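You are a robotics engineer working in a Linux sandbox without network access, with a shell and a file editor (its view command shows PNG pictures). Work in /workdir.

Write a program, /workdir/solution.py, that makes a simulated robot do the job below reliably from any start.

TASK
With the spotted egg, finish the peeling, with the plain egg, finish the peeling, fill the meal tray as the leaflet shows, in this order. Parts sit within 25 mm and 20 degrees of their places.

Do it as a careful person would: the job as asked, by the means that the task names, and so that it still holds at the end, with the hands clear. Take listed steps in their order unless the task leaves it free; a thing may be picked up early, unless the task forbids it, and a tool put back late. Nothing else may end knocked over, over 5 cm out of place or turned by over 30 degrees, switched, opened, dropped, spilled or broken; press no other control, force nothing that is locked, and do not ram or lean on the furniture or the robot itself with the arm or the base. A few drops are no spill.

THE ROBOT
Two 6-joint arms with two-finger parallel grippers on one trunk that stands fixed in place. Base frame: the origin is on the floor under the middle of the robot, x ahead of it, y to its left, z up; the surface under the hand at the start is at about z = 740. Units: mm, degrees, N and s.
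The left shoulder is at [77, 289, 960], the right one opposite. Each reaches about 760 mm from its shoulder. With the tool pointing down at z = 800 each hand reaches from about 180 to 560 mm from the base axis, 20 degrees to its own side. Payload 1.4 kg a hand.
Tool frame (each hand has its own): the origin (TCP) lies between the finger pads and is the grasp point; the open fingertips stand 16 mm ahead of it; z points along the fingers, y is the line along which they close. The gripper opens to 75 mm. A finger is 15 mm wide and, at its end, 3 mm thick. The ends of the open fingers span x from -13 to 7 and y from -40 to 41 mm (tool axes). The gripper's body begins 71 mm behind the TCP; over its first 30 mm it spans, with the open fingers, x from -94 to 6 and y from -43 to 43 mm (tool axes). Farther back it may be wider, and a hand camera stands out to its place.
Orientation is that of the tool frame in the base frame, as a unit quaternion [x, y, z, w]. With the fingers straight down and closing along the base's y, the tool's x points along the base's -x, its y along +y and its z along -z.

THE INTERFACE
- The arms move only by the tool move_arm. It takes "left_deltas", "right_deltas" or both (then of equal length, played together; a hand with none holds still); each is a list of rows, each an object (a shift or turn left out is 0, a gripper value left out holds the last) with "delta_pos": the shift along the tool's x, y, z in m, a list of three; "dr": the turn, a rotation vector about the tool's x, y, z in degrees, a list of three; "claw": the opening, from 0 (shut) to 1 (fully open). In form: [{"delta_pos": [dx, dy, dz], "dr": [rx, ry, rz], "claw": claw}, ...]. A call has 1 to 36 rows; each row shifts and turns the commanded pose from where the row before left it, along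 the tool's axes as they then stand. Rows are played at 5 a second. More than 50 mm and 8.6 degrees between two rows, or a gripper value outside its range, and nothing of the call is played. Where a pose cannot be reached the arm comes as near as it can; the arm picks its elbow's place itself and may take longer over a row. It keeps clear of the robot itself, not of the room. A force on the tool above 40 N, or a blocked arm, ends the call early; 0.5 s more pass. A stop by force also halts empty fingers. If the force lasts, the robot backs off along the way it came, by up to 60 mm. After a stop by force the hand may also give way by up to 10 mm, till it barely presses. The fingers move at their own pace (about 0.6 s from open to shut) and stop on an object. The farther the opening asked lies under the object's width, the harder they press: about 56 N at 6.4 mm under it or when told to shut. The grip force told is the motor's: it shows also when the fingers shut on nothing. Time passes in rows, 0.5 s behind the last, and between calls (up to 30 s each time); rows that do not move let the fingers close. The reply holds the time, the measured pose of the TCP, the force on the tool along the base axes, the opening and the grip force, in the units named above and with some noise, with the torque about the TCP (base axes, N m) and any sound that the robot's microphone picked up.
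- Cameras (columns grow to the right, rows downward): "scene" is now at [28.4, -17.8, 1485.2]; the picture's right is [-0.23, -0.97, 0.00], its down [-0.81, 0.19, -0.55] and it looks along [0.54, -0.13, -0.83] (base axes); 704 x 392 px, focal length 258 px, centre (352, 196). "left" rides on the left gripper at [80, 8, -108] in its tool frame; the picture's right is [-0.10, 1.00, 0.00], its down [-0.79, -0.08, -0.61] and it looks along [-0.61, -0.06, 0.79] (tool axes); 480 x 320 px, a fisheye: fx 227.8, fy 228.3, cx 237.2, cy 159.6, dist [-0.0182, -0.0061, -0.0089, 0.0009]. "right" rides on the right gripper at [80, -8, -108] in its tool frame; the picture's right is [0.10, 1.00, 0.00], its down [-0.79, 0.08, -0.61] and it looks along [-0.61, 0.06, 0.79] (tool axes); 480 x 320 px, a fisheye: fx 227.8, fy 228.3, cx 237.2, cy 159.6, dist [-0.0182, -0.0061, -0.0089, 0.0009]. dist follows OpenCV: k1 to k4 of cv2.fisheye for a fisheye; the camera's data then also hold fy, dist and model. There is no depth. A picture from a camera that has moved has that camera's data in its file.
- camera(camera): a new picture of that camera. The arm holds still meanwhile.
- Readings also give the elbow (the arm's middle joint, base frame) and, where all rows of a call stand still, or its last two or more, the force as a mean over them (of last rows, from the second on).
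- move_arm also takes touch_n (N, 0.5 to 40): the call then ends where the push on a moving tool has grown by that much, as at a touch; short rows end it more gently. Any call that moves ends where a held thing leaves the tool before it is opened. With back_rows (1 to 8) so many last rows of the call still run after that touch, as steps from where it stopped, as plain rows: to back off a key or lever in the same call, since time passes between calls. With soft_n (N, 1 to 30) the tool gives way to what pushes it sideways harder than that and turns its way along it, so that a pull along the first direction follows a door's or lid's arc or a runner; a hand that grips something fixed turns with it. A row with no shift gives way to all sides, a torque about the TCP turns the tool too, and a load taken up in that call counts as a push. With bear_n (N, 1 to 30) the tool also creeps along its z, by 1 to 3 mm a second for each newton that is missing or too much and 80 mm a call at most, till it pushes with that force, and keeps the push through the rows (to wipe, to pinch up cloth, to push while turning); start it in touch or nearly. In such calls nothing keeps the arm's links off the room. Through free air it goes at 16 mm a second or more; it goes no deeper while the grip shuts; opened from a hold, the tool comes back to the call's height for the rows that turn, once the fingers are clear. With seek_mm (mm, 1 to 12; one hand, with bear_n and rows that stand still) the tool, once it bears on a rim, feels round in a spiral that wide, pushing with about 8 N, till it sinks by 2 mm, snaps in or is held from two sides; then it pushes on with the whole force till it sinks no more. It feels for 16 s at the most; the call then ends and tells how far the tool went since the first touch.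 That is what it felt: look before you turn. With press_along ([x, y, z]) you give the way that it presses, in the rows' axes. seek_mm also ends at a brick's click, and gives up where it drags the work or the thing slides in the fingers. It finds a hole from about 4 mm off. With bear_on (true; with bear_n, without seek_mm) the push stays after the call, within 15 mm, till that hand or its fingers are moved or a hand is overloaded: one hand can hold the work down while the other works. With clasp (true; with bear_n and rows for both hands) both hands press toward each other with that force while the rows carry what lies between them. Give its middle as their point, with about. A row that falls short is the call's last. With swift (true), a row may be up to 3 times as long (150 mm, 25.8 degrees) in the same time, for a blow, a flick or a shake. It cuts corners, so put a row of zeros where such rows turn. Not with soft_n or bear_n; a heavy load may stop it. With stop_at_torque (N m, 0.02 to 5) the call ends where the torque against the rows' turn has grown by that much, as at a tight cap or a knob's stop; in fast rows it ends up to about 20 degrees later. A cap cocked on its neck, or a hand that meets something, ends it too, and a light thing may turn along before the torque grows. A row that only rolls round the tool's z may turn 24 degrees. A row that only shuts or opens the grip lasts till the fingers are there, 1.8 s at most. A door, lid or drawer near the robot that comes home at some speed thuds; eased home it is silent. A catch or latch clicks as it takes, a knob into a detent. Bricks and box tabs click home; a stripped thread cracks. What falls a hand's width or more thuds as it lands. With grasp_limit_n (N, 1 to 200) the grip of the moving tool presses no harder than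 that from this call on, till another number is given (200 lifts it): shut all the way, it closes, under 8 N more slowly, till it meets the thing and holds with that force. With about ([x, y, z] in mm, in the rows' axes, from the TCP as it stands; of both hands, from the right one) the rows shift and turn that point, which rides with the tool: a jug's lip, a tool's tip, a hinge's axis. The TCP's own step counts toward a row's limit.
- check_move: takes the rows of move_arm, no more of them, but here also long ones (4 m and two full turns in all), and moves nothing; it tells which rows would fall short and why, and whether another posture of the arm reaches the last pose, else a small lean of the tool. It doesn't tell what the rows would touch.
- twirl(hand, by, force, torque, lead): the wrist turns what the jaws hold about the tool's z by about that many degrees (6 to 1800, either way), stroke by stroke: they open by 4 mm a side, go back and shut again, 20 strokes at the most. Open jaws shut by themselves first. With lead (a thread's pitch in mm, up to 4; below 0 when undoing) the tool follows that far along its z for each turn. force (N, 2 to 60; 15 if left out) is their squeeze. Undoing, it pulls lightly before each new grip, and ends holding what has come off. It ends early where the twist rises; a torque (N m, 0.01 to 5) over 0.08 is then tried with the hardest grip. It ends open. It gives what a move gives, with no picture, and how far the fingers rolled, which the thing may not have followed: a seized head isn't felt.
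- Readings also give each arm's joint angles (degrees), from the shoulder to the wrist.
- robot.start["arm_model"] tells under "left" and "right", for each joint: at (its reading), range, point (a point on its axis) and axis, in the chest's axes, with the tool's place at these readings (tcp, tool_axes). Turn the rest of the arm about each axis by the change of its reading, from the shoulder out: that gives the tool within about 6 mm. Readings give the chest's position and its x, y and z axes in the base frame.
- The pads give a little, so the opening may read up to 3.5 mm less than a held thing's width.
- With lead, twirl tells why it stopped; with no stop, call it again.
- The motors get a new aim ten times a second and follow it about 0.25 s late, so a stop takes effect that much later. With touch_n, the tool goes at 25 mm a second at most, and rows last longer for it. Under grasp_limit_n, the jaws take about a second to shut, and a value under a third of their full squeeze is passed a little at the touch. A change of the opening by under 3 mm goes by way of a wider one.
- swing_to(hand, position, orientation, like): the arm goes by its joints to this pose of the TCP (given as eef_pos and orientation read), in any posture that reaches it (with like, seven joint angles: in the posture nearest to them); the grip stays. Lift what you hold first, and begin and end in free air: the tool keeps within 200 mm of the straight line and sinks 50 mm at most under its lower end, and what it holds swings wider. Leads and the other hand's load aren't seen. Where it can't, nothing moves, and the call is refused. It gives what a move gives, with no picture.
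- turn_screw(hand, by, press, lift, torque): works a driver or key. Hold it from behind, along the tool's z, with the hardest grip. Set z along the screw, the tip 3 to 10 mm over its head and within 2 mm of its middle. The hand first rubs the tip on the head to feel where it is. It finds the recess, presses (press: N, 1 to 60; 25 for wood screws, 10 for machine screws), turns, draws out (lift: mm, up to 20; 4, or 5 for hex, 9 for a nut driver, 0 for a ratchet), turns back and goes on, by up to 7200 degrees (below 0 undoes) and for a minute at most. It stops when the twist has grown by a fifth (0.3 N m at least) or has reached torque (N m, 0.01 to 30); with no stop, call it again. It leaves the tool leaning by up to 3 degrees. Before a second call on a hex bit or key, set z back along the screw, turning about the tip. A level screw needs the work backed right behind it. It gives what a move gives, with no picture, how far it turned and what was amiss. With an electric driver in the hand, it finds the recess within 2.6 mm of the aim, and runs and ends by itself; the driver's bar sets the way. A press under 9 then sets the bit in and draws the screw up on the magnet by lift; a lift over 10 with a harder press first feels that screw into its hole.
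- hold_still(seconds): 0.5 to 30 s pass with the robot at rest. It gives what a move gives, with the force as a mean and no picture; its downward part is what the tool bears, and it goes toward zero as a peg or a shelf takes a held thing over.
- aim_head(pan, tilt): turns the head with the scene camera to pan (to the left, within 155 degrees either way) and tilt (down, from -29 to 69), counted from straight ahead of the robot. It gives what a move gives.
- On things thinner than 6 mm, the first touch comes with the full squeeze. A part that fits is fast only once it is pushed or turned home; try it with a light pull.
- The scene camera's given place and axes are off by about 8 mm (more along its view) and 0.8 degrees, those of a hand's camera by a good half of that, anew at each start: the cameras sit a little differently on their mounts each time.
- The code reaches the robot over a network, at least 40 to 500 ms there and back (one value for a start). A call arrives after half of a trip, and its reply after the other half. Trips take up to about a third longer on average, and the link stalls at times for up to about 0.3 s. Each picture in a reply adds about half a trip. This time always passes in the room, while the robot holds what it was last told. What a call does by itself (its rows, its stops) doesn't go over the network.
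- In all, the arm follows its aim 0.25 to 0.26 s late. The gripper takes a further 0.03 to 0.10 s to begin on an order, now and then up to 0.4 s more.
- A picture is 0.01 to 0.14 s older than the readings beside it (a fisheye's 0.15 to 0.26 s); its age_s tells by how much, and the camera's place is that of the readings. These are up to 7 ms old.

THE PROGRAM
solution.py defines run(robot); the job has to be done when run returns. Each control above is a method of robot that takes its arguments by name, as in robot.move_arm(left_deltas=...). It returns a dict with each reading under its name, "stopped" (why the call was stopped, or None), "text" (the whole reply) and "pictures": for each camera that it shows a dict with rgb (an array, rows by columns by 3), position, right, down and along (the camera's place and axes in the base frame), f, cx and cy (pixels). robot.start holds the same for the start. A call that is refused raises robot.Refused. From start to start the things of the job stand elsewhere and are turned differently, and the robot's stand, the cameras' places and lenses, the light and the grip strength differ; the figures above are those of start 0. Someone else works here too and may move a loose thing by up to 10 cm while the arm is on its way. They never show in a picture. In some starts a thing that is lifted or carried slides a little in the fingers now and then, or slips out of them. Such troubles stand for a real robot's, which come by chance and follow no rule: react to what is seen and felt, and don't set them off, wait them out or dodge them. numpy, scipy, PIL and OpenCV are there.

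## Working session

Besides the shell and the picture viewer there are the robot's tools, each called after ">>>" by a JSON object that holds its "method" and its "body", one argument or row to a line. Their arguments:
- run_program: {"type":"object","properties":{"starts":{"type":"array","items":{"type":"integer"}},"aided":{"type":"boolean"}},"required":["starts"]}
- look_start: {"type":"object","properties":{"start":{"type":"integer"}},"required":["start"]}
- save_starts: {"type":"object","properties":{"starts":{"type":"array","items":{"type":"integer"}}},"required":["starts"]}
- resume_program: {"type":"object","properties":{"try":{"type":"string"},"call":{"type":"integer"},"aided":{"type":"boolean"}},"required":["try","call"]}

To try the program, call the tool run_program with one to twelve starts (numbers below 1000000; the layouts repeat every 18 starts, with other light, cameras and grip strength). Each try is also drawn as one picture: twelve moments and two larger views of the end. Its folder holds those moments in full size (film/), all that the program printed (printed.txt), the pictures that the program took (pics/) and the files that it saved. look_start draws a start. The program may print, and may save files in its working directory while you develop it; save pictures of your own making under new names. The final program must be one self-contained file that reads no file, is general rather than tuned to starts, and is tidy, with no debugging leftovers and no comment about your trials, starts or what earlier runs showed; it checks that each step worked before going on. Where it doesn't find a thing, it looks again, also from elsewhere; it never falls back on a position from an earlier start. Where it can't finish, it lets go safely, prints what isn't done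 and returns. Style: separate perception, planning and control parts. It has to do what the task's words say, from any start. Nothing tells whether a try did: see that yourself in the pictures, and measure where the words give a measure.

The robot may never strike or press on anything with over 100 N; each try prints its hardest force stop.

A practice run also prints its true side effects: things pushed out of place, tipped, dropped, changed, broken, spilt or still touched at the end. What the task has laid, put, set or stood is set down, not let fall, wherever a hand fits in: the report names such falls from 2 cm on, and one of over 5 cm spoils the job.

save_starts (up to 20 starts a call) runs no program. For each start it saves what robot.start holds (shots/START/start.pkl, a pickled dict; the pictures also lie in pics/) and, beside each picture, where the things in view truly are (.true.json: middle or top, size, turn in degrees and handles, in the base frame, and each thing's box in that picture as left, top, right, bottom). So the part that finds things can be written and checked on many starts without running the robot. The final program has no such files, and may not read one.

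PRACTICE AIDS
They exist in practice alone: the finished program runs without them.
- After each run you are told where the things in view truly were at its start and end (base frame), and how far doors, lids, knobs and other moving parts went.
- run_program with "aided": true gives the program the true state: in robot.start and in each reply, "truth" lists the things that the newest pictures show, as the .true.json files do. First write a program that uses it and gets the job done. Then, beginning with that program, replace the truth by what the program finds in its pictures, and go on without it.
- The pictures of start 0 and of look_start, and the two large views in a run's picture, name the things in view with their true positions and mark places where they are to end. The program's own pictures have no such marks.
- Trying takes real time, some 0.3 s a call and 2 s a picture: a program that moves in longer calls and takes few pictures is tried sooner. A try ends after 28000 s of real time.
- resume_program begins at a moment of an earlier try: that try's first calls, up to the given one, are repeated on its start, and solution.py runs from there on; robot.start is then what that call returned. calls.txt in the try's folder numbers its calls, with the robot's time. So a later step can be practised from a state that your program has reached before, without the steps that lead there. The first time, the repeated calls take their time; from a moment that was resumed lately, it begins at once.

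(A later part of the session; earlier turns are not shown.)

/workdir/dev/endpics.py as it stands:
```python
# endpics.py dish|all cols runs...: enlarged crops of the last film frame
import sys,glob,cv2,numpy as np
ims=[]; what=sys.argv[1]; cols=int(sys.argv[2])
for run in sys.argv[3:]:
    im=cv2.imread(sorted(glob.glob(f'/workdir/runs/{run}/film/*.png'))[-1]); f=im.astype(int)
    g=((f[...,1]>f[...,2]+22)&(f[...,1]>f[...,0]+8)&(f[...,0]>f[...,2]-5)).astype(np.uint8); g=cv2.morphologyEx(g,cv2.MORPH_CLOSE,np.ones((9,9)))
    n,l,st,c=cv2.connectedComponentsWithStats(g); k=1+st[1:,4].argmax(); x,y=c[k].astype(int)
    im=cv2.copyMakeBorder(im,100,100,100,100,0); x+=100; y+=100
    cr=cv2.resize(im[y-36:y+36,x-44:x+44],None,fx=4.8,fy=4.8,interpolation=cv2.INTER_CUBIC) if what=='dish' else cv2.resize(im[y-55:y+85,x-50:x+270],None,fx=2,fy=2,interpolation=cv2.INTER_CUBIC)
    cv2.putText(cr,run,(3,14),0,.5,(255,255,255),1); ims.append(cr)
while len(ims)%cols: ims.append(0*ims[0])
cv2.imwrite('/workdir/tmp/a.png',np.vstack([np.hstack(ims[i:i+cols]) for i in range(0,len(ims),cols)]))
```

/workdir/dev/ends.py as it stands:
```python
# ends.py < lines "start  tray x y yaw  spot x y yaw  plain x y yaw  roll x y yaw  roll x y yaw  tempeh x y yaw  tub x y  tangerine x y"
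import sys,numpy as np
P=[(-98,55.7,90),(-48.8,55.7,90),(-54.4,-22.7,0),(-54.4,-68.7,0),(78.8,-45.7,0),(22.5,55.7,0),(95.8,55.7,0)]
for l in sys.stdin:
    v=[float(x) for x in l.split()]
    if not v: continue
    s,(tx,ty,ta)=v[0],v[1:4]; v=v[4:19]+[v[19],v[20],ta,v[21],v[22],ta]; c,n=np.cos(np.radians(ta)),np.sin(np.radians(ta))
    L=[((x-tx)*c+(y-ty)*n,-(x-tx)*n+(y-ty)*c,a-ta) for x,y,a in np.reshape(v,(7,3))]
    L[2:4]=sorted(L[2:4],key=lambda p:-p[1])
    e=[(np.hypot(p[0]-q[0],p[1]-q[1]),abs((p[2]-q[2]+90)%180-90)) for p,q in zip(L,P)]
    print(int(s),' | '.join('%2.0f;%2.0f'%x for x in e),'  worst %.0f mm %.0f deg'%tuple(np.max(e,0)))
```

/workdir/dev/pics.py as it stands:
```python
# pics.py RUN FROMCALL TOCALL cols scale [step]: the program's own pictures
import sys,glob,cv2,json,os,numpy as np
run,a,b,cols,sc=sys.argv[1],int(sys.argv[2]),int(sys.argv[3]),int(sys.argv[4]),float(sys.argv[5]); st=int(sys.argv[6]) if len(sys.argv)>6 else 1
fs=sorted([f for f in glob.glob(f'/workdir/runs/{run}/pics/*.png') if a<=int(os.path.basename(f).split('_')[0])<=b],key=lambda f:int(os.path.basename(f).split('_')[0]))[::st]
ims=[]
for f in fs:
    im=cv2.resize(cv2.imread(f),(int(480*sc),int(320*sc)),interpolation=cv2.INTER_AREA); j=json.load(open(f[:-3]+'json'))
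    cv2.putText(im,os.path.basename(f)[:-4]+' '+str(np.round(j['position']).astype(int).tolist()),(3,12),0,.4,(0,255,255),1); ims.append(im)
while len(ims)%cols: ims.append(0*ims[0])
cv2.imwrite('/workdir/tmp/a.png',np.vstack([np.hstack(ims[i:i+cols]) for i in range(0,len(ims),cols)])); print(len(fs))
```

View /workdir/tmp/a.png

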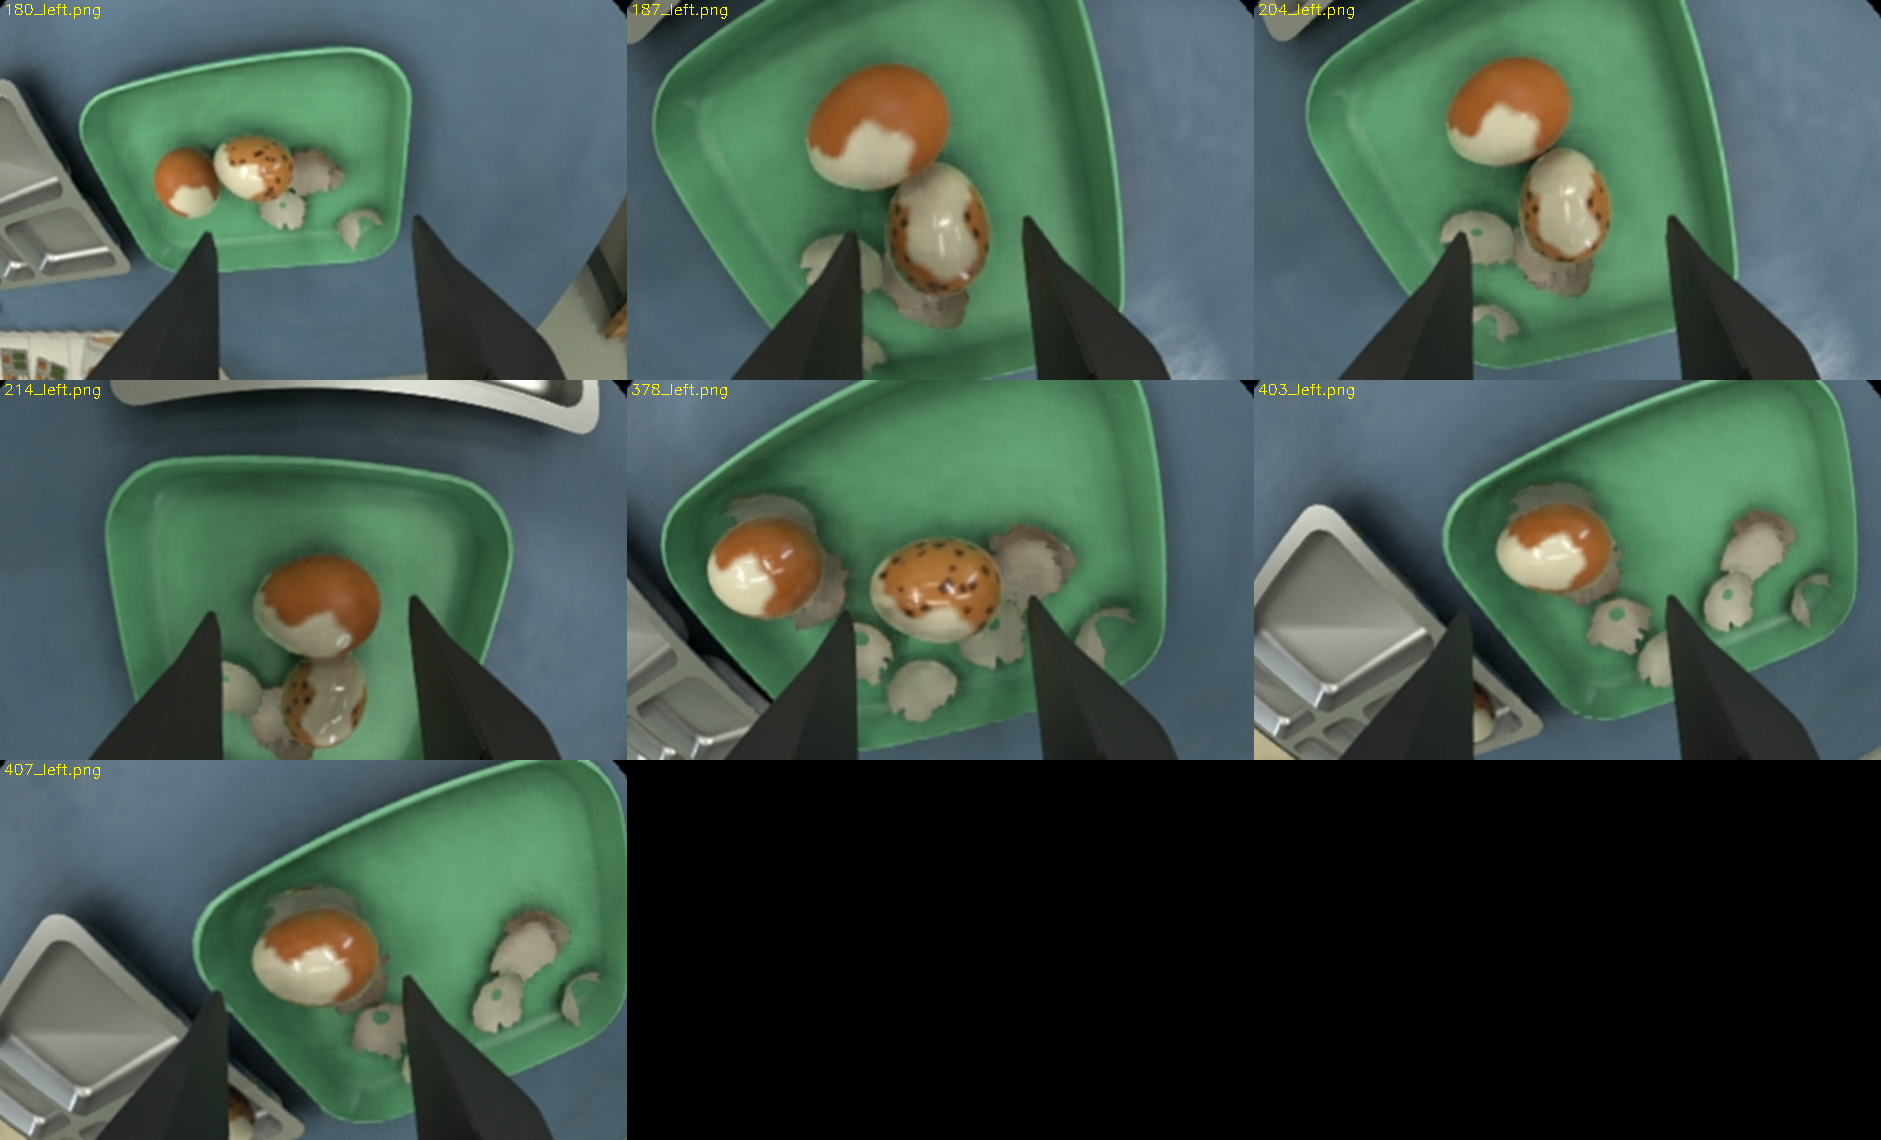

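>>> {"method": "run_program", "body": {
  "starts": [290,291,292,293,294,295]
}}

```text
start 290: the program ran to its end; ended at 895 s after 514 calls; force stops 0; side effects: none; picture: runs/066_start290/film.png
truly, at the start (base frame, mm): spotted egg middle [540.0, 320.0, 765.0], turned -16.0 degrees; plain egg middle [535.0, 238.0, 765.0], turned 9.0 degrees; steel meal tray middle [553.0, -19.0, 753.0], turned 176.0 degrees; rice cake roll middle [648.0, -252.0, 762.0], turned 73.0 degrees; rice cake roll middle [499.0, -442.0, 758.0], turned 176.0 degrees; fried tempeh middle [357.0, -196.0, 749.0], turned 144.0 degrees; chilli sauce tub middle [749.0, -306.0, 754.0], turned 28.0 degrees; tangerine middle [457.0, -255.0, 767.0], turned -90.0 degrees; serving platter middle [565.0, -275.0, 747.0], turned -90.0 degrees; green peeling dish middle [540.0, 280.0, 755.0], turned -90.0 degrees
truly, at the end (base frame, mm): spotted egg middle [656.0, -80.0, 766.0], turned -93.0 degrees; plain egg middle [596.0, -76.0, 765.0], turned -91.0 degrees; steel meal tray middle [553.0, -19.0, 753.0], turned 176.0 degrees; rice cake roll middle [606.0, 47.0, 762.0], turned -4.0 degrees; rice cake roll middle [605.0, 3.0, 762.0], turned 179.0 degrees; fried tempeh middle [471.0, 33.0, 753.0], turned 177.0 degrees; chilli sauce tub middle [529.0, -72.0, 758.0], turned 26.0 degrees; tangerine middle [450.0, -68.0, 767.0], turned -64.0 degrees; green peeling dish middle [538.0, 282.0, 755.0], turned -89.0 degrees; serving platter middle [565.0, -275.0, 747.0], turned -90.0 degrees
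Setback: the tub is not where it was expected
Both eggs are peeled and the tray is filled.

start 291: the program ran to its end; ended at 808 s after 568 calls; force stops 0; side effects: none; picture: runs/066_start291/film.png
truly, at the start (base frame, mm): spotted egg middle [540.0, 320.0, 765.0], turned -16.0 degrees; plain egg middle [535.0, 238.0, 765.0], turned 9.0 degrees; steel meal tray middle [446.0, -9.0, 753.0], turned -171.0 degrees; rice cake roll middle [674.0, -292.0, 762.0], turned -92.0 degrees; rice cake roll middle [574.0, -303.0, 762.0], turned -102.0 degrees; fried tempeh middle [366.0, -244.0, 749.0], turned 131.0 degrees; chilli sauce tub middle [499.0, -360.0, 758.0], turned -86.0 degrees; tangerine middle [461.0, -266.0, 767.0], turned -92.0 degrees; green peeling dish middle [540.0, 280.0, 755.0], turned -90.0 degrees; serving platter middle [569.0, -289.0, 747.0], turned -92.0 degrees
truly, at the end (base frame, mm): spotted egg middle [543.0, -51.0, 765.0], turned -76.0 degrees; plain egg middle [498.0, -56.0, 765.0], turned -82.0 degrees; steel meal tray middle [446.0, -10.0, 753.0], turned -171.0 degrees; rice cake roll middle [488.0, 72.0, 762.0], turned -166.0 degrees; rice cake roll middle [495.0, 23.0, 762.0], turned -170.0 degrees; fried tempeh middle [356.0, 24.0, 753.0], turned 9.0 degrees; chilli sauce tub middle [434.0, -68.0, 758.0], turned -156.0 degrees; tangerine middle [357.0, -80.0, 767.0], turned -65.0 degrees; green peeling dish middle [535.0, 280.0, 755.0], turned -89.0 degrees; serving platter middle [569.0, -289.0, 747.0], turned -92.0 degrees
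Setback: the spotted egg was not between the fingers
Setback: the left arm stopped: stopped in row 10 (left hand): the held thing left the tool; the commanded pose is now the measured one
Setback: the right arm stopped: stopped in row 7 (right hand): the held thing left the tool; the commanded pose is now the measured one
Setback: the right arm stopped: stopped in row 7 (right hand): the held thing left the tool; the commanded pose is now the measured one
Both eggs are peeled and the tray is filled.

start 292: the program ran to its end; ended at 678 s after 443 calls; force stops 0; side effects: none; picture: runs/066_start292/film.png
truly, at the start (base frame, mm): spotted egg middle [540.0, 320.0, 765.0], turned -16.0 degrees; plain egg middle [535.0, 238.0, 765.0], turned 9.0 degrees; steel meal tray middle [570.0, -22.0, 753.0], turned 7.0 degrees; rice cake roll middle [670.0, -275.0, 762.0], turned -90.0 degrees; rice cake roll middle [344.0, -167.0, 758.0], turned 56.0 degrees; fried tempeh middle [530.0, -235.0, 753.0], turned -85.0 degrees; chilli sauce tub middle [585.0, -407.0, 754.0], turned 100.0 degrees; tangerine middle [457.0, -255.0, 767.0], turned -90.0 degrees; green peeling dish middle [540.0, 280.0, 755.0], turned -90.0 degrees; serving platter middle [565.0, -275.0, 747.0], turned -90.0 degrees
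truly, at the end (base frame, mm): spotted egg middle [463.0, 20.0, 765.0], turned 101.0 degrees; plain egg middle [518.0, 30.0, 765.0], turned 80.0 degrees; steel meal tray middle [570.0, -22.0, 753.0], turned 7.0 degrees; rice cake roll middle [523.0, -98.0, 762.0], turned 6.0 degrees; rice cake roll middle [519.0, -50.0, 762.0], turned 7.0 degrees; fried tempeh middle [653.0, -55.0, 753.0], turned -172.0 degrees; chilli sauce tub middle [582.0, 38.0, 758.0], turned -164.0 degrees; tangerine middle [663.0, 48.0, 767.0], turned -83.0 degrees; green peeling dish middle [540.0, 280.0, 755.0], turned -90.0 degrees; serving platter middle [564.0, -275.0, 747.0], turned -90.0 degrees
Both eggs are peeled and the tray is filled.

start 293: the program ran to its end; ended at 751 s after 482 calls; force stops 0; side effects: none; picture: runs/066_start293/film.png
truly, at the start (base frame, mm): spotted egg middle [540.0, 320.0, 765.0], turned -16.0 degrees; plain egg middle [535.0, 238.0, 765.0], turned 9.0 degrees; steel meal tray middle [398.0, 7.0, 753.0], turned -82.0 degrees; rice cake roll middle [670.0, -275.0, 762.0], turned -90.0 degrees; rice cake roll middle [602.0, -275.0, 762.0], turned -90.0 degrees; fried tempeh middle [377.0, -289.0, 749.0], turned -62.0 degrees; chilli sauce tub middle [512.0, -445.0, 754.0], turned 12.0 degrees; tangerine middle [457.0, -255.0, 767.0], turned -90.0 degrees; green peeling dish middle [540.0, 280.0, 755.0], turned -90.0 degrees; serving platter middle [565.0, -275.0, 747.0], turned -90.0 degrees
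truly, at the end (base frame, mm): spotted egg middle [439.0, 114.0, 765.0], turned 12.0 degrees; plain egg middle [447.0, 61.0, 765.0], turned 10.0 degrees; steel meal tray middle [398.0, 7.0, 753.0], turned -82.0 degrees; rice cake roll middle [326.0, 56.0, 762.0], turned -83.0 degrees; rice cake roll middle [374.0, 62.0, 762.0], turned -79.0 degrees; fried tempeh middle [364.0, -81.0, 753.0], turned 98.0 degrees; chilli sauce tub middle [456.0, -8.0, 758.0], turned 155.0 degrees; tangerine middle [468.0, -82.0, 767.0], turned 54.0 degrees; green peeling dish middle [539.0, 281.0, 755.0], turned -91.0 degrees; serving platter middle [582.0, -275.0, 747.0], turned -90.0 degrees
Both eggs are peeled and the tray is filled.

start 294: the program ran to its end; ended at 1030 s after 663 calls; force stops 0; side effects: none; picture: runs/066_start294/film.png
truly, at the start (base frame, mm): spotted egg middle [540.0, 370.0, 765.0], turned -16.0 degrees; plain egg middle [535.0, 288.0, 765.0], turned 9.0 degrees; steel meal tray middle [546.0, 57.0, 753.0], turned 16.0 degrees; rice cake roll middle [697.0, -243.0, 762.0], turned 86.0 degrees; rice cake roll middle [323.0, -267.0, 758.0], turned 111.0 degrees; fried tempeh middle [541.0, -186.0, 753.0], turned -86.0 degrees; chilli sauce tub middle [585.0, -304.0, 758.0], turned 37.0 degrees; tangerine middle [467.0, -205.0, 767.0], turned -91.0 degrees; green peeling dish middle [540.0, 330.0, 755.0], turned -90.0 degrees; serving platter middle [575.0, -227.0, 747.0], turned -91.0 degrees
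truly, at the end (base frame, mm): spotted egg middle [428.0, 86.0, 766.0], turned 117.0 degrees; plain egg middle [490.0, 105.0, 765.0], turned 109.0 degrees; steel meal tray middle [547.0, 58.0, 753.0], turned 16.0 degrees; rice cake roll middle [511.0, -22.0, 762.0], turned 16.0 degrees; rice cake roll middle [500.0, 23.0, 762.0], turned -166.0 degrees; fried tempeh middle [625.0, 29.0, 753.0], turned -164.0 degrees; chilli sauce tub middle [550.0, 119.0, 758.0], turned 141.0 degrees; tangerine middle [627.0, 141.0, 767.0], turned -60.0 degrees; green peeling dish middle [551.0, 332.0, 755.0], turned -93.0 degrees
Setback: the spotted egg is not where it was expected
Setback: the left arm stopped: stopped in row 3 (left hand): the held thing left the tool; the commanded pose is now the measured one
Setback: the tub is not where it was expected
Both eggs are peeled and the tray is filled.

start 295: the program ran to its end; ended at 1009 s after 529 calls; force stops 0; side effects: none; picture: runs/066_start295/film.png
truly, at the start (base frame, mm): spotted egg middle [540.0, 270.0, 765.0], turned -16.0 degrees; plain egg middle [535.0, 188.0, 765.0], turned 9.0 degrees; steel meal tray middle [411.0, -65.0, 753.0], turned 175.0 degrees; rice cake roll middle [676.0, -34.0, 758.0], turned -66.0 degrees; rice cake roll middle [310.0, -276.0, 758.0], turned 102.0 degrees; fried tempeh middle [535.0, -330.0, 753.0], turned 98.0 degrees; chilli sauce tub middle [649.0, -165.0, 754.0], turned 160.0 degrees; tangerine middle [457.0, -305.0, 767.0], turned -90.0 degrees; green peeling dish middle [540.0, 230.0, 755.0], turned -90.0 degrees; serving platter middle [565.0, -325.0, 747.0], turned -90.0 degrees
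truly, at the end (base frame, mm): spotted egg middle [500.0, -129.0, 765.0], turned -86.0 degrees; plain egg middle [448.0, -131.0, 765.0], turned -88.0 degrees; steel meal tray middle [412.0, -65.0, 753.0], turned 175.0 degrees; rice cake roll middle [469.0, -2.0, 762.0], turned 0.0 degrees; rice cake roll middle [469.0, -49.0, 762.0], turned -3.0 degrees; fried tempeh middle [334.0, -11.0, 753.0], turned -4.0 degrees; chilli sauce tub middle [383.0, -120.0, 758.0], turned 141.0 degrees; tangerine middle [309.0, -113.0, 767.0], turned -139.0 degrees; serving platter middle [565.0, -325.0, 747.0], turned -90.0 degrees; green peeling dish middle [541.0, 230.0, 755.0], turned -90.0 degrees
Setback: the tray is not where it was expected
Both eggs are peeled and the tray is filled.
```

```bash
cd /workdir && python dev/ends.py <<EOF
290 553 -19 176 656 -80 -93 596 -76 -91 606 47 -4 605 3 179 471 33 177 529 -72 450 -68
291 446 -10 -171 543 -51 -76 498 -56 -82 488 72 -166 495 23 -170 356 24 9 434 -68 357 -80
292 570 -22 7 463 20 101 518 30 80 523 -98 6 519 -50 7 653 -55 -172 582 38 663 48
293 398 7 -82 439 114 12 447 61 10 326 56 -83 374 62 -79 364 -81 98 456 -8 468 -82
294 547 58 16 428 86 117 490 105 109 511 -22 16 500 23 -166 625 29 -164 550 119 627 141
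295 412 -65 175 500 -129 -86 448 -131 -88 469 -2 0 469 -49 -3 334 -11 -4 383 -120 309 -113
EOF
python dev/endpics.py dish 3 $(cd runs; ls -d 066_start2*); cmp solution.py tmp/solution_065.py && cmp solution.py runs/066_start295/solution.py && echo same
```

```text
290  9; 1 |  3; 3 |  5; 3 |  6; 0 |  7; 1 |  3; 0 |  4; 0   worst 9 mm 3 deg
291  9; 5 |  5; 1 |  2; 1 |  6; 5 |  5; 0 |  2; 0 |  3; 0   worst 9 mm 5 deg
292  3; 4 |  4;17 |  1; 0 |  2; 1 |  3; 1 |  4; 0 |  6; 0   worst 6 mm 17 deg
293  2; 4 |  2; 2 |  7; 3 |  6; 1 |  4; 0 |  1; 0 |  2; 0   worst 7 mm 4 deg
294 10;11 |  9; 3 |  2; 2 |  3; 0 | 12; 0 |  4; 0 |  4; 0   worst 12 mm 11 deg
295  5; 9 | 10; 7 |  2; 2 |  3; 5 |  4; 1 |  2; 0 |  3; 0   worst 10 mm 9 deg
same
```

View /workdir/tmp/a.png

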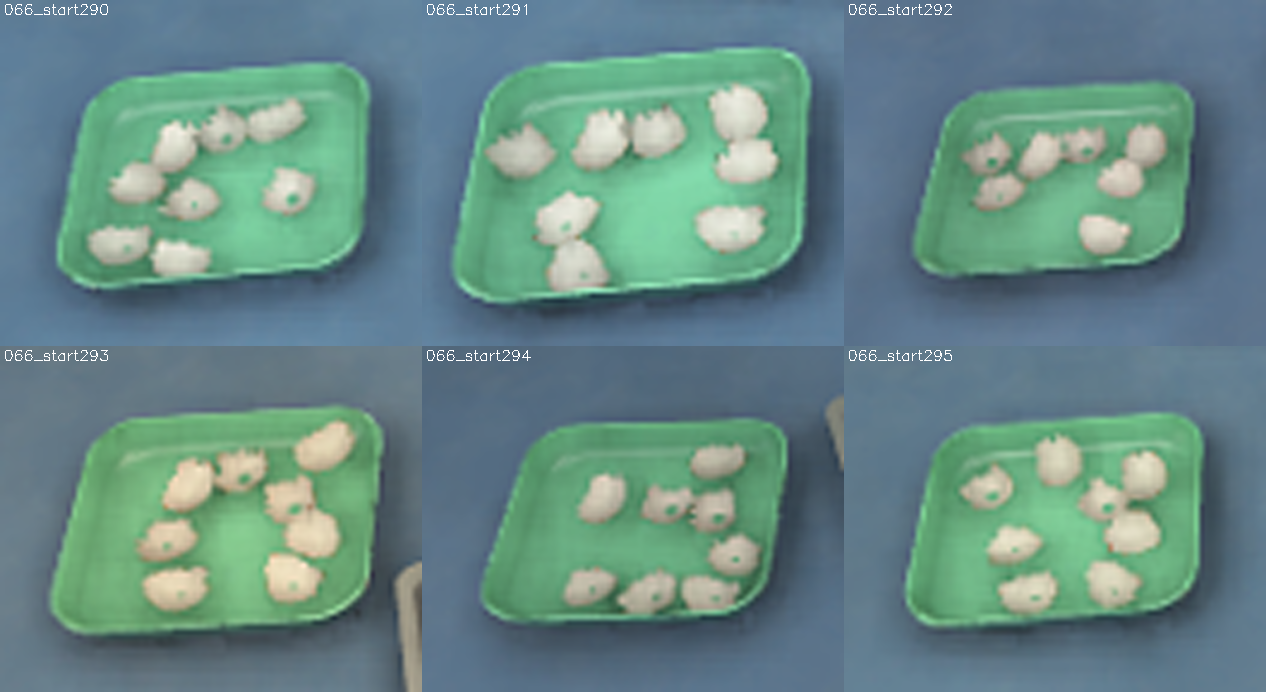

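```bash
cd /workdir && python dev/pics.py 066_start292 60 500 8 0.5
```

```text
64
```

View /workdir/tmp/a.png

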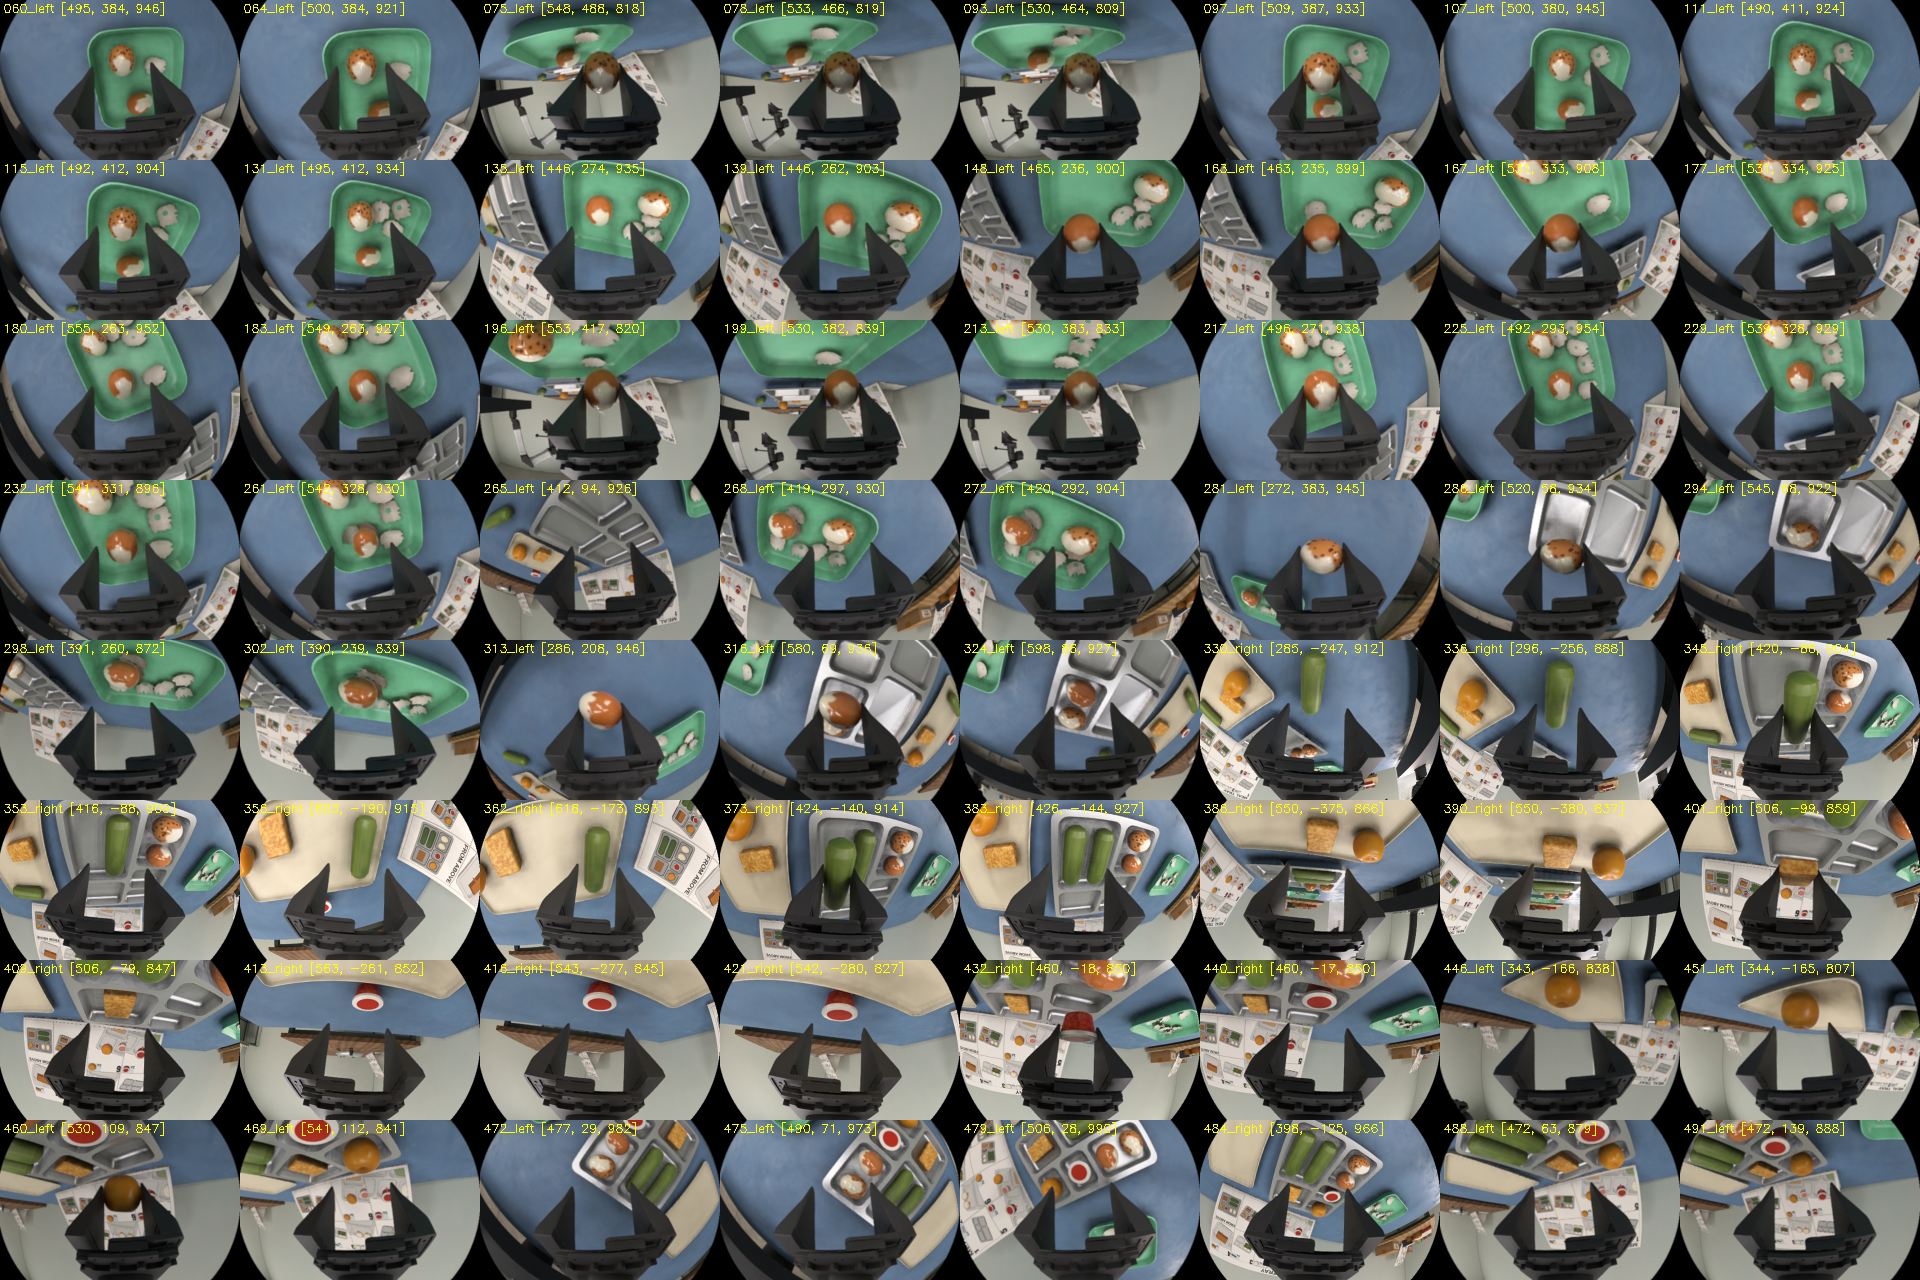

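View /workdir/runs/066_start292/film.png

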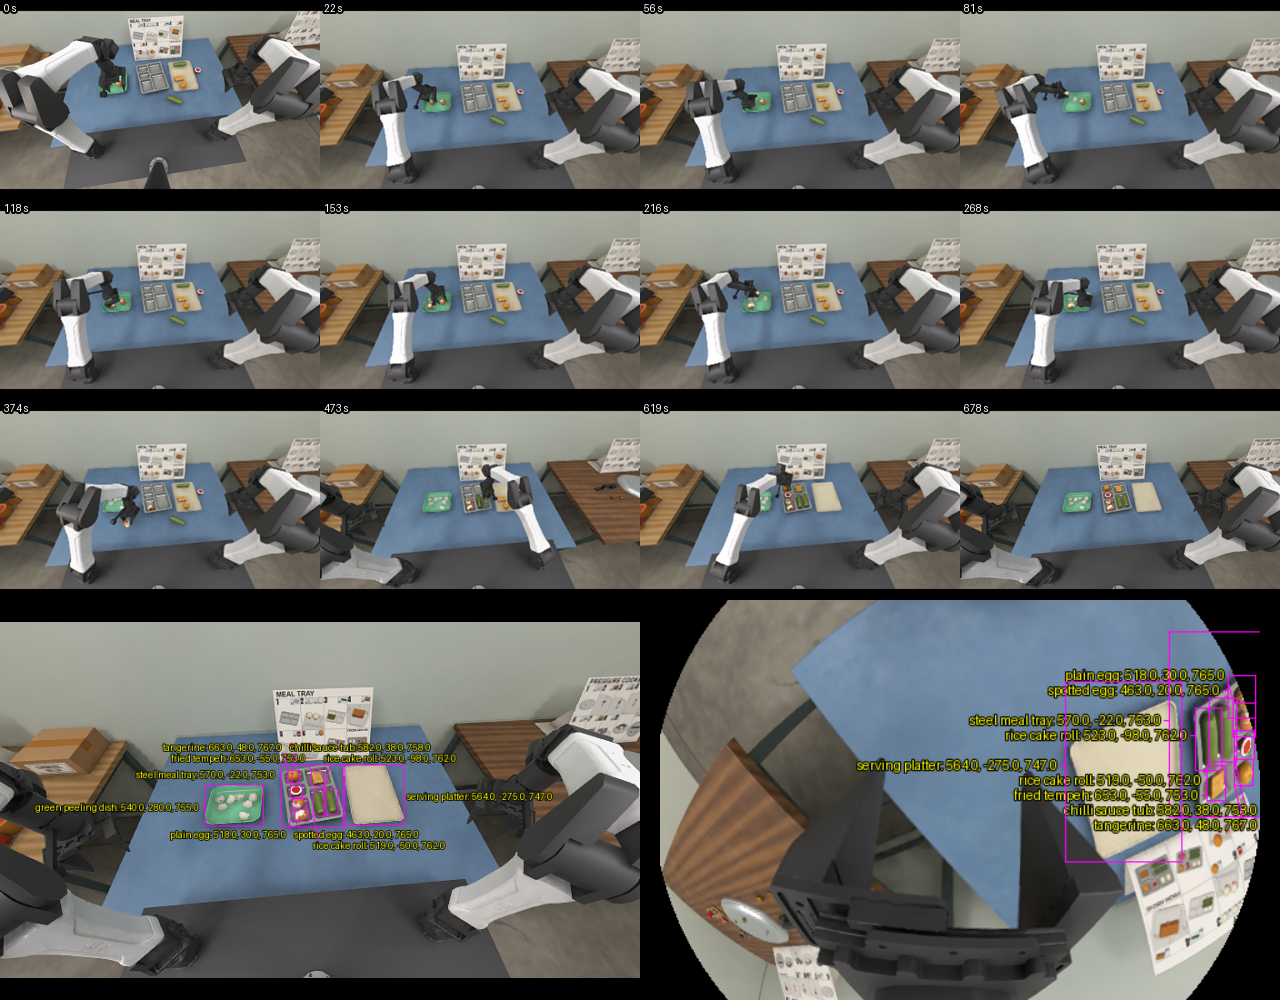

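```bash
cd /workdir && python - <<'EOF'
import cv2,numpy as np,glob,os
fs=sorted(glob.glob('runs/066_start292/pics/*.png'))
sel=[f for f in fs if int(os.path.basename(f)[:3]) in (115,131,139,232,261,272,281,475,479)]
ims=[cv2.resize(cv2.imread(f)[0:230,50:430],None,fx=1.65,fy=1.65,interpolation=cv2.INTER_CUBIC) for f in sel]
for im,f in zip(ims,sel): cv2.putText(im,os.path.basename(f),(3,14),0,.5,(0,255,255),1)
while len(ims)%3: ims.append(ims[0]*0)
cv2.imwrite('tmp/a.png',np.vstack([np.hstack(ims[i:i+3]) for i in range(0,len(ims),3)]))
EOF
grep -n "litter" src/*.py; sed -n '/^def note_litter/,/^def /p;/^def litter_at/,/^def /p' src/b_perception.py; sed -n '/def stroke_down/,/def /p;/def grip/,/def /p' src/d_control.py; sed -n '/^RUB_FROM/,/^def parking/p' src/c_planning.py; sed -n 100,130p runs/066_start292/calls.txt
```

```text
src/a_geometry.py:363:        self.litter = np.zeros(DISH_FLOOR.shape[:2])    # 1 where loose shell was last seen on the dish's floor
src/b_perception.py:479:def note_litter(view, table):
src/b_perception.py:489:    table.litter = np.where(visible, cv2.morphologyEx(shell, cv2.MORPH_OPEN, np.ones((3, 3))), table.litter)
src/b_perception.py:503:def litter_at(table, points, radius):
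src/b_perception.py:507:    return sample(correlate(table.litter, disc), cells[..., 1::-1]) * FLOOR_CELL ** 2
src/b_perception.py:757:        note_litter(view, table)
src/c_planning.py:259:    costs = grasps.cost + posture_cost(arm, grasps.tool) + litter_at(table, fingertips, 16).sum(-1) / 50
src/c_planning.py:420:                + litter_at(table, at(poses), 34) / 25 + 20 * ramp(way, 80, 50) * table.dish.covers(at(thing.pose)))
src/c_planning.py:608:        return (litter_at(table, at(poses), 26) / 25 + litter_at(table, beside, 14).sum(-1) / 100
src/c_planning.py:620:        return litter_at(table, at(poses), 24) / 40 + 16 * ramp(beyond, 60, -20) ** 2 + norm(at(poses) - at(egg.pose)) / 60
src/e_job.py:337:        hover, before = arm.pose, litter_at(table, at(spot)[None], 36)
src/e_job.py:340:            return litter_at(table, at(spot)[None], 36) > before + SHELL_AREA
def note_litter(view, table):
    """Update the map of loose shell wherever the picture shows the dish's floor."""
    view = copy(view)
    for egg in table.eggs:
        view.hide(transform(egg.pose, 1.12 * EGG.outline))
    points = transform(table.dish.pose, DISH_FLOOR)
    pixels = view.project(points)
    at_rim = view.along_to_plane(unit(points - at(view.pose)), TABLE_Z + DISH.size[2])
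    visible = (sample(view.seen, pixels) > 0.99) & (hollow_distance(DISH, transform(inverse(table.dish.pose), at_rim)) < -5)
    shell = (visible * (sample(view.red > -0.25, pixels) > 0.9)).astype(np.uint8)
    table.litter = np.where(visible, cv2.morphologyEx(shell, cv2.MORPH_OPEN, np.ones((3, 3))), table.litter)


def raggedness(view, egg):
def litter_at(table, points, radius):
    """Area (mm²) of the loose shell within a radius of each point, seen from above."""
    disc = norm(ground_grid(np.zeros(3), radius, FLOOR_CELL)) <= radius
    cells = (transform(inverse(table.dish.pose), points) - DISH_FLOOR[0, 0]) / FLOOR_CELL
    return sample(correlate(table.litter, disc), cells[..., 1::-1]) * FLOOR_CELL ** 2


# ---------------------------------------------------------------- the hand in its own camera

# Corners of an open finger's silhouette near its tip (tool frame): apex, inner edge, outer edge.
FINGER_EDGES = np.array([[10.7, 36.25, 20.0], [-11.0, 37.0, 4.0], [5.0, 46.9, -11.1]])


def mount_error(view, tool):
    def grip(self, force):
        self._play([self.command] * 2, 0, grasp_limit_n=force)
        self.wait_for_fingers()

    def wait_for_fingers(self):
    def stroke_down(self, length, enough):
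        """Push the hand down step by step, for a length or until `enough()`; returns how far it went."""
        start, gone, depth = self.pose, 0.0, 5.0
        while gone < length and depth < 36 and not enough():
            depth += 4
            self.go(self._pressing(lifted(start, -gone), depth), 6)
            gone, depth = at(start)[2] - at(self.pose)[2], depth + gone - (at(start)[2] - at(self.pose)[2])
        self.go(self.pose, 12)
        return gone

    def rest_on_floor(self, pose, depth):
RUB_FROM, RUB_TO = 3.0, 16.0    # how far the fingertips reach past the egg's middle before and after a rub
SCOUR_SWAY = 9.0                # how far an egg is drawn over the floor to each side


def off_flanks(egg, tools):
    """Angle between the line along which the fingers close and the line through an egg's flanks."""
    return np.degrees(np.arccos(abs(tools[:, :3, 1] @ egg.pose[:3, 1]).clip(0, 1)))


def plan_rub(table, arm, egg, bound=np.inf):
    """The move whose grasp is the lower end of a stroke down an egg's flanks; or None."""
    closing, lean, tilt = combinations(np.add.outer([90, 270], either_way(8)).ravel(), np.arange(-22, 27, 4), either_way(5))
    tools, widths = tools_at(egg, closing, lean, tilt, np.full(len(lean), RUB_TO - 1))
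    costs = (wrap(closing, 90) / 6) ** 2 + (lean / 14) ** 2 + (tilt / 5) ** 2 + shortfall(-off_flanks(egg, tools), -15, -34)
    best = min((some[some.cost.argmin()] for _, some in feasible_grasps(table, arm, egg, with_gaps(tools, widths, costs))
                if len(some.cost)), key=lambda grasp: grasp.cost, default=None)
    return Move(arm, best, best.tool, best.cost) if best is not None and best.cost < bound else None


def side_grasps(egg):
    """Grasps across an egg with the camera over its blunt end; best with the pads on its flanks,
    where they can't catch another piece."""
    closing, lean, tilt, overlap = combinations([90], np.arange(-34, 54, 6), either_way(6, 12, 18, 26), [9, 6])
    tools, widths = tools_at(egg, closing, lean, tilt, overlap)
    return with_gaps(tools, widths, np.minimum(off_flanks(egg, tools) / 11, 3) ** 2 + (overlap < 9))


def places_in_dish(table, arm, egg, cost_of):
    """The cheapest free level poses for an egg in the dish, and their costs.
    `cost_of` gets the poses and how far each lies beyond the middle of the dish."""
    outward = unit((at(table.dish.pose) - arm_base(arm.hand)) * [1, 1, 0])
    grid = transform(table.dish.pose, ground_grid(np.zeros(3), DISH.half[:2] - 38, 11).reshape(-1, 3))
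    yaws = yaw_of(egg.pose) + np.arange(-180, 180, 20)
    return free_places(table, egg, grid, yaws, lambda poses: (
        cost_of(poses, dot(at(poses) - at(table.dish.pose), outward)) + abs(wrap(yaw_of(poses) - yaw_of(egg.pose))) / 90), 150)


def resting_places(table, arm, egg):
    """Clean places on the near side of the dish where an egg lies with its flanks level and with room all round,
    and from which the hand can tip it onto its blunt end."""
    tipping = tool_attitude(90, -28) @ shift(-7 * Z)

    def cost_of(poses, beyond):
        beside = transform(poses, np.array([[42.0, 0, 0], [-42, 0, 0], [0, 36, 0], [0, -36, 0]]))
        room = distance_to_things(others(table, egg), beside + 5 * Z).min(-1)
        return (litter_at(table, at(poses), 26) / 25 + litter_at(table, beside, 14).sum(-1) / 100
                + 4 * ramp(room, 12, -6) ** 2 + ((beyond + 22) / 22) ** 2 + np.minimum(posture_cost(arm, poses @ tipping), 12))

    poses, costs = places_in_dish(table, arm, egg, cost_of)
    which, roll, pitch = combinations(np.arange(len(costs)), np.arange(-180, 180, 10), either_way(8))
    return Places(poses[which] @ turn(Y, pitch) @ turn(X, roll), costs[which] + (pitch / 7) ** 2
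                  + np.minimum((wrap(roll, 180) / 9) ** 2, 9 + abs(wrap(roll, 180)) / 10) + 5 * (abs(roll) > 90))


def scouring_places(table, arm, egg, piece):
    """Clean places on the far side of the dish where an egg would touch the floor with a piece of its shell."""
    def cost_of(poses, beyond):
        return litter_at(table, at(poses), 24) / 40 + 16 * ramp(beyond, 60, -20) ** 2 + norm(at(poses) - at(egg.pose)) / 60

    poses, costs = places_in_dish(table, arm, egg, cost_of)
    roll_now = np.degrees(np.arctan2(egg.pose[2, 1], egg.pose[2, 2]))
    if piece == CAP:
        rolls, pitches = roll_now + np.array(either_way(12)), [-68, -73, -78]
    else:
        rolls, pitches = either_way(12, 24), either_way(11, 22)
    which, roll, pitch = combinations(np.arange(len(costs)), rolls, pitches)
    poses = poses[which] @ turn(Y, pitch) @ turn(X, roll)
    poses[:, 2, 3] += norm(poses[:, 2, :3] * EGG.half) - EGG.half[2]
    off_floor = np.degrees(np.arccos(np.clip(poses[:, 2, :3] @ (X if piece == CAP else Z), -1, 1)))
    costs = costs[which] + 4 * shortfall(-off_floor, -12, -26 if piece == CAP else -31)
    return Places(poses[np.isfinite(costs)], costs[np.isfinite(costs)], SCOUR_SWAY)


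# ---------------------------------------------------------------- paths

UPRIGHT = 1000  # added to a pull: the way leads through an upright pose near the arm's base
SIGHT = unit(np.array([-0.35, 0, 0.94]))    # the way from a hand's camera to what it looks at, clear of the fingers


def parking(hand):
100 127.4 s move_arm
101 129.6 s move_arm
102 130.6 s move_arm
103 132.0 s move_arm
104 132.9 s move_arm
105 133.9 s move_arm
106 135.3 s move_arm
107 137.3 s move_arm
108 138.5 s move_arm
109 139.3 s move_arm
110 139.4 s camera
111 145.0 s move_arm
112 145.8 s move_arm
113 145.9 s camera
114 148.0 s move_arm
115 149.4 s move_arm
116 150.2 s move_arm
117 150.3 s camera
118 151.5 s move_arm
119 153.1 s move_arm
120 155.1 s move_arm
121 156.1 s move_arm
122 158.1 s move_arm
123 159.5 s move_arm
124 160.3 s move_arm
125 160.4 s camera
126 161.6 s move_arm
127 162.6 s move_arm
128 163.4 s move_arm
129 165.4 s move_arm
130 166.4 s move_arm
```

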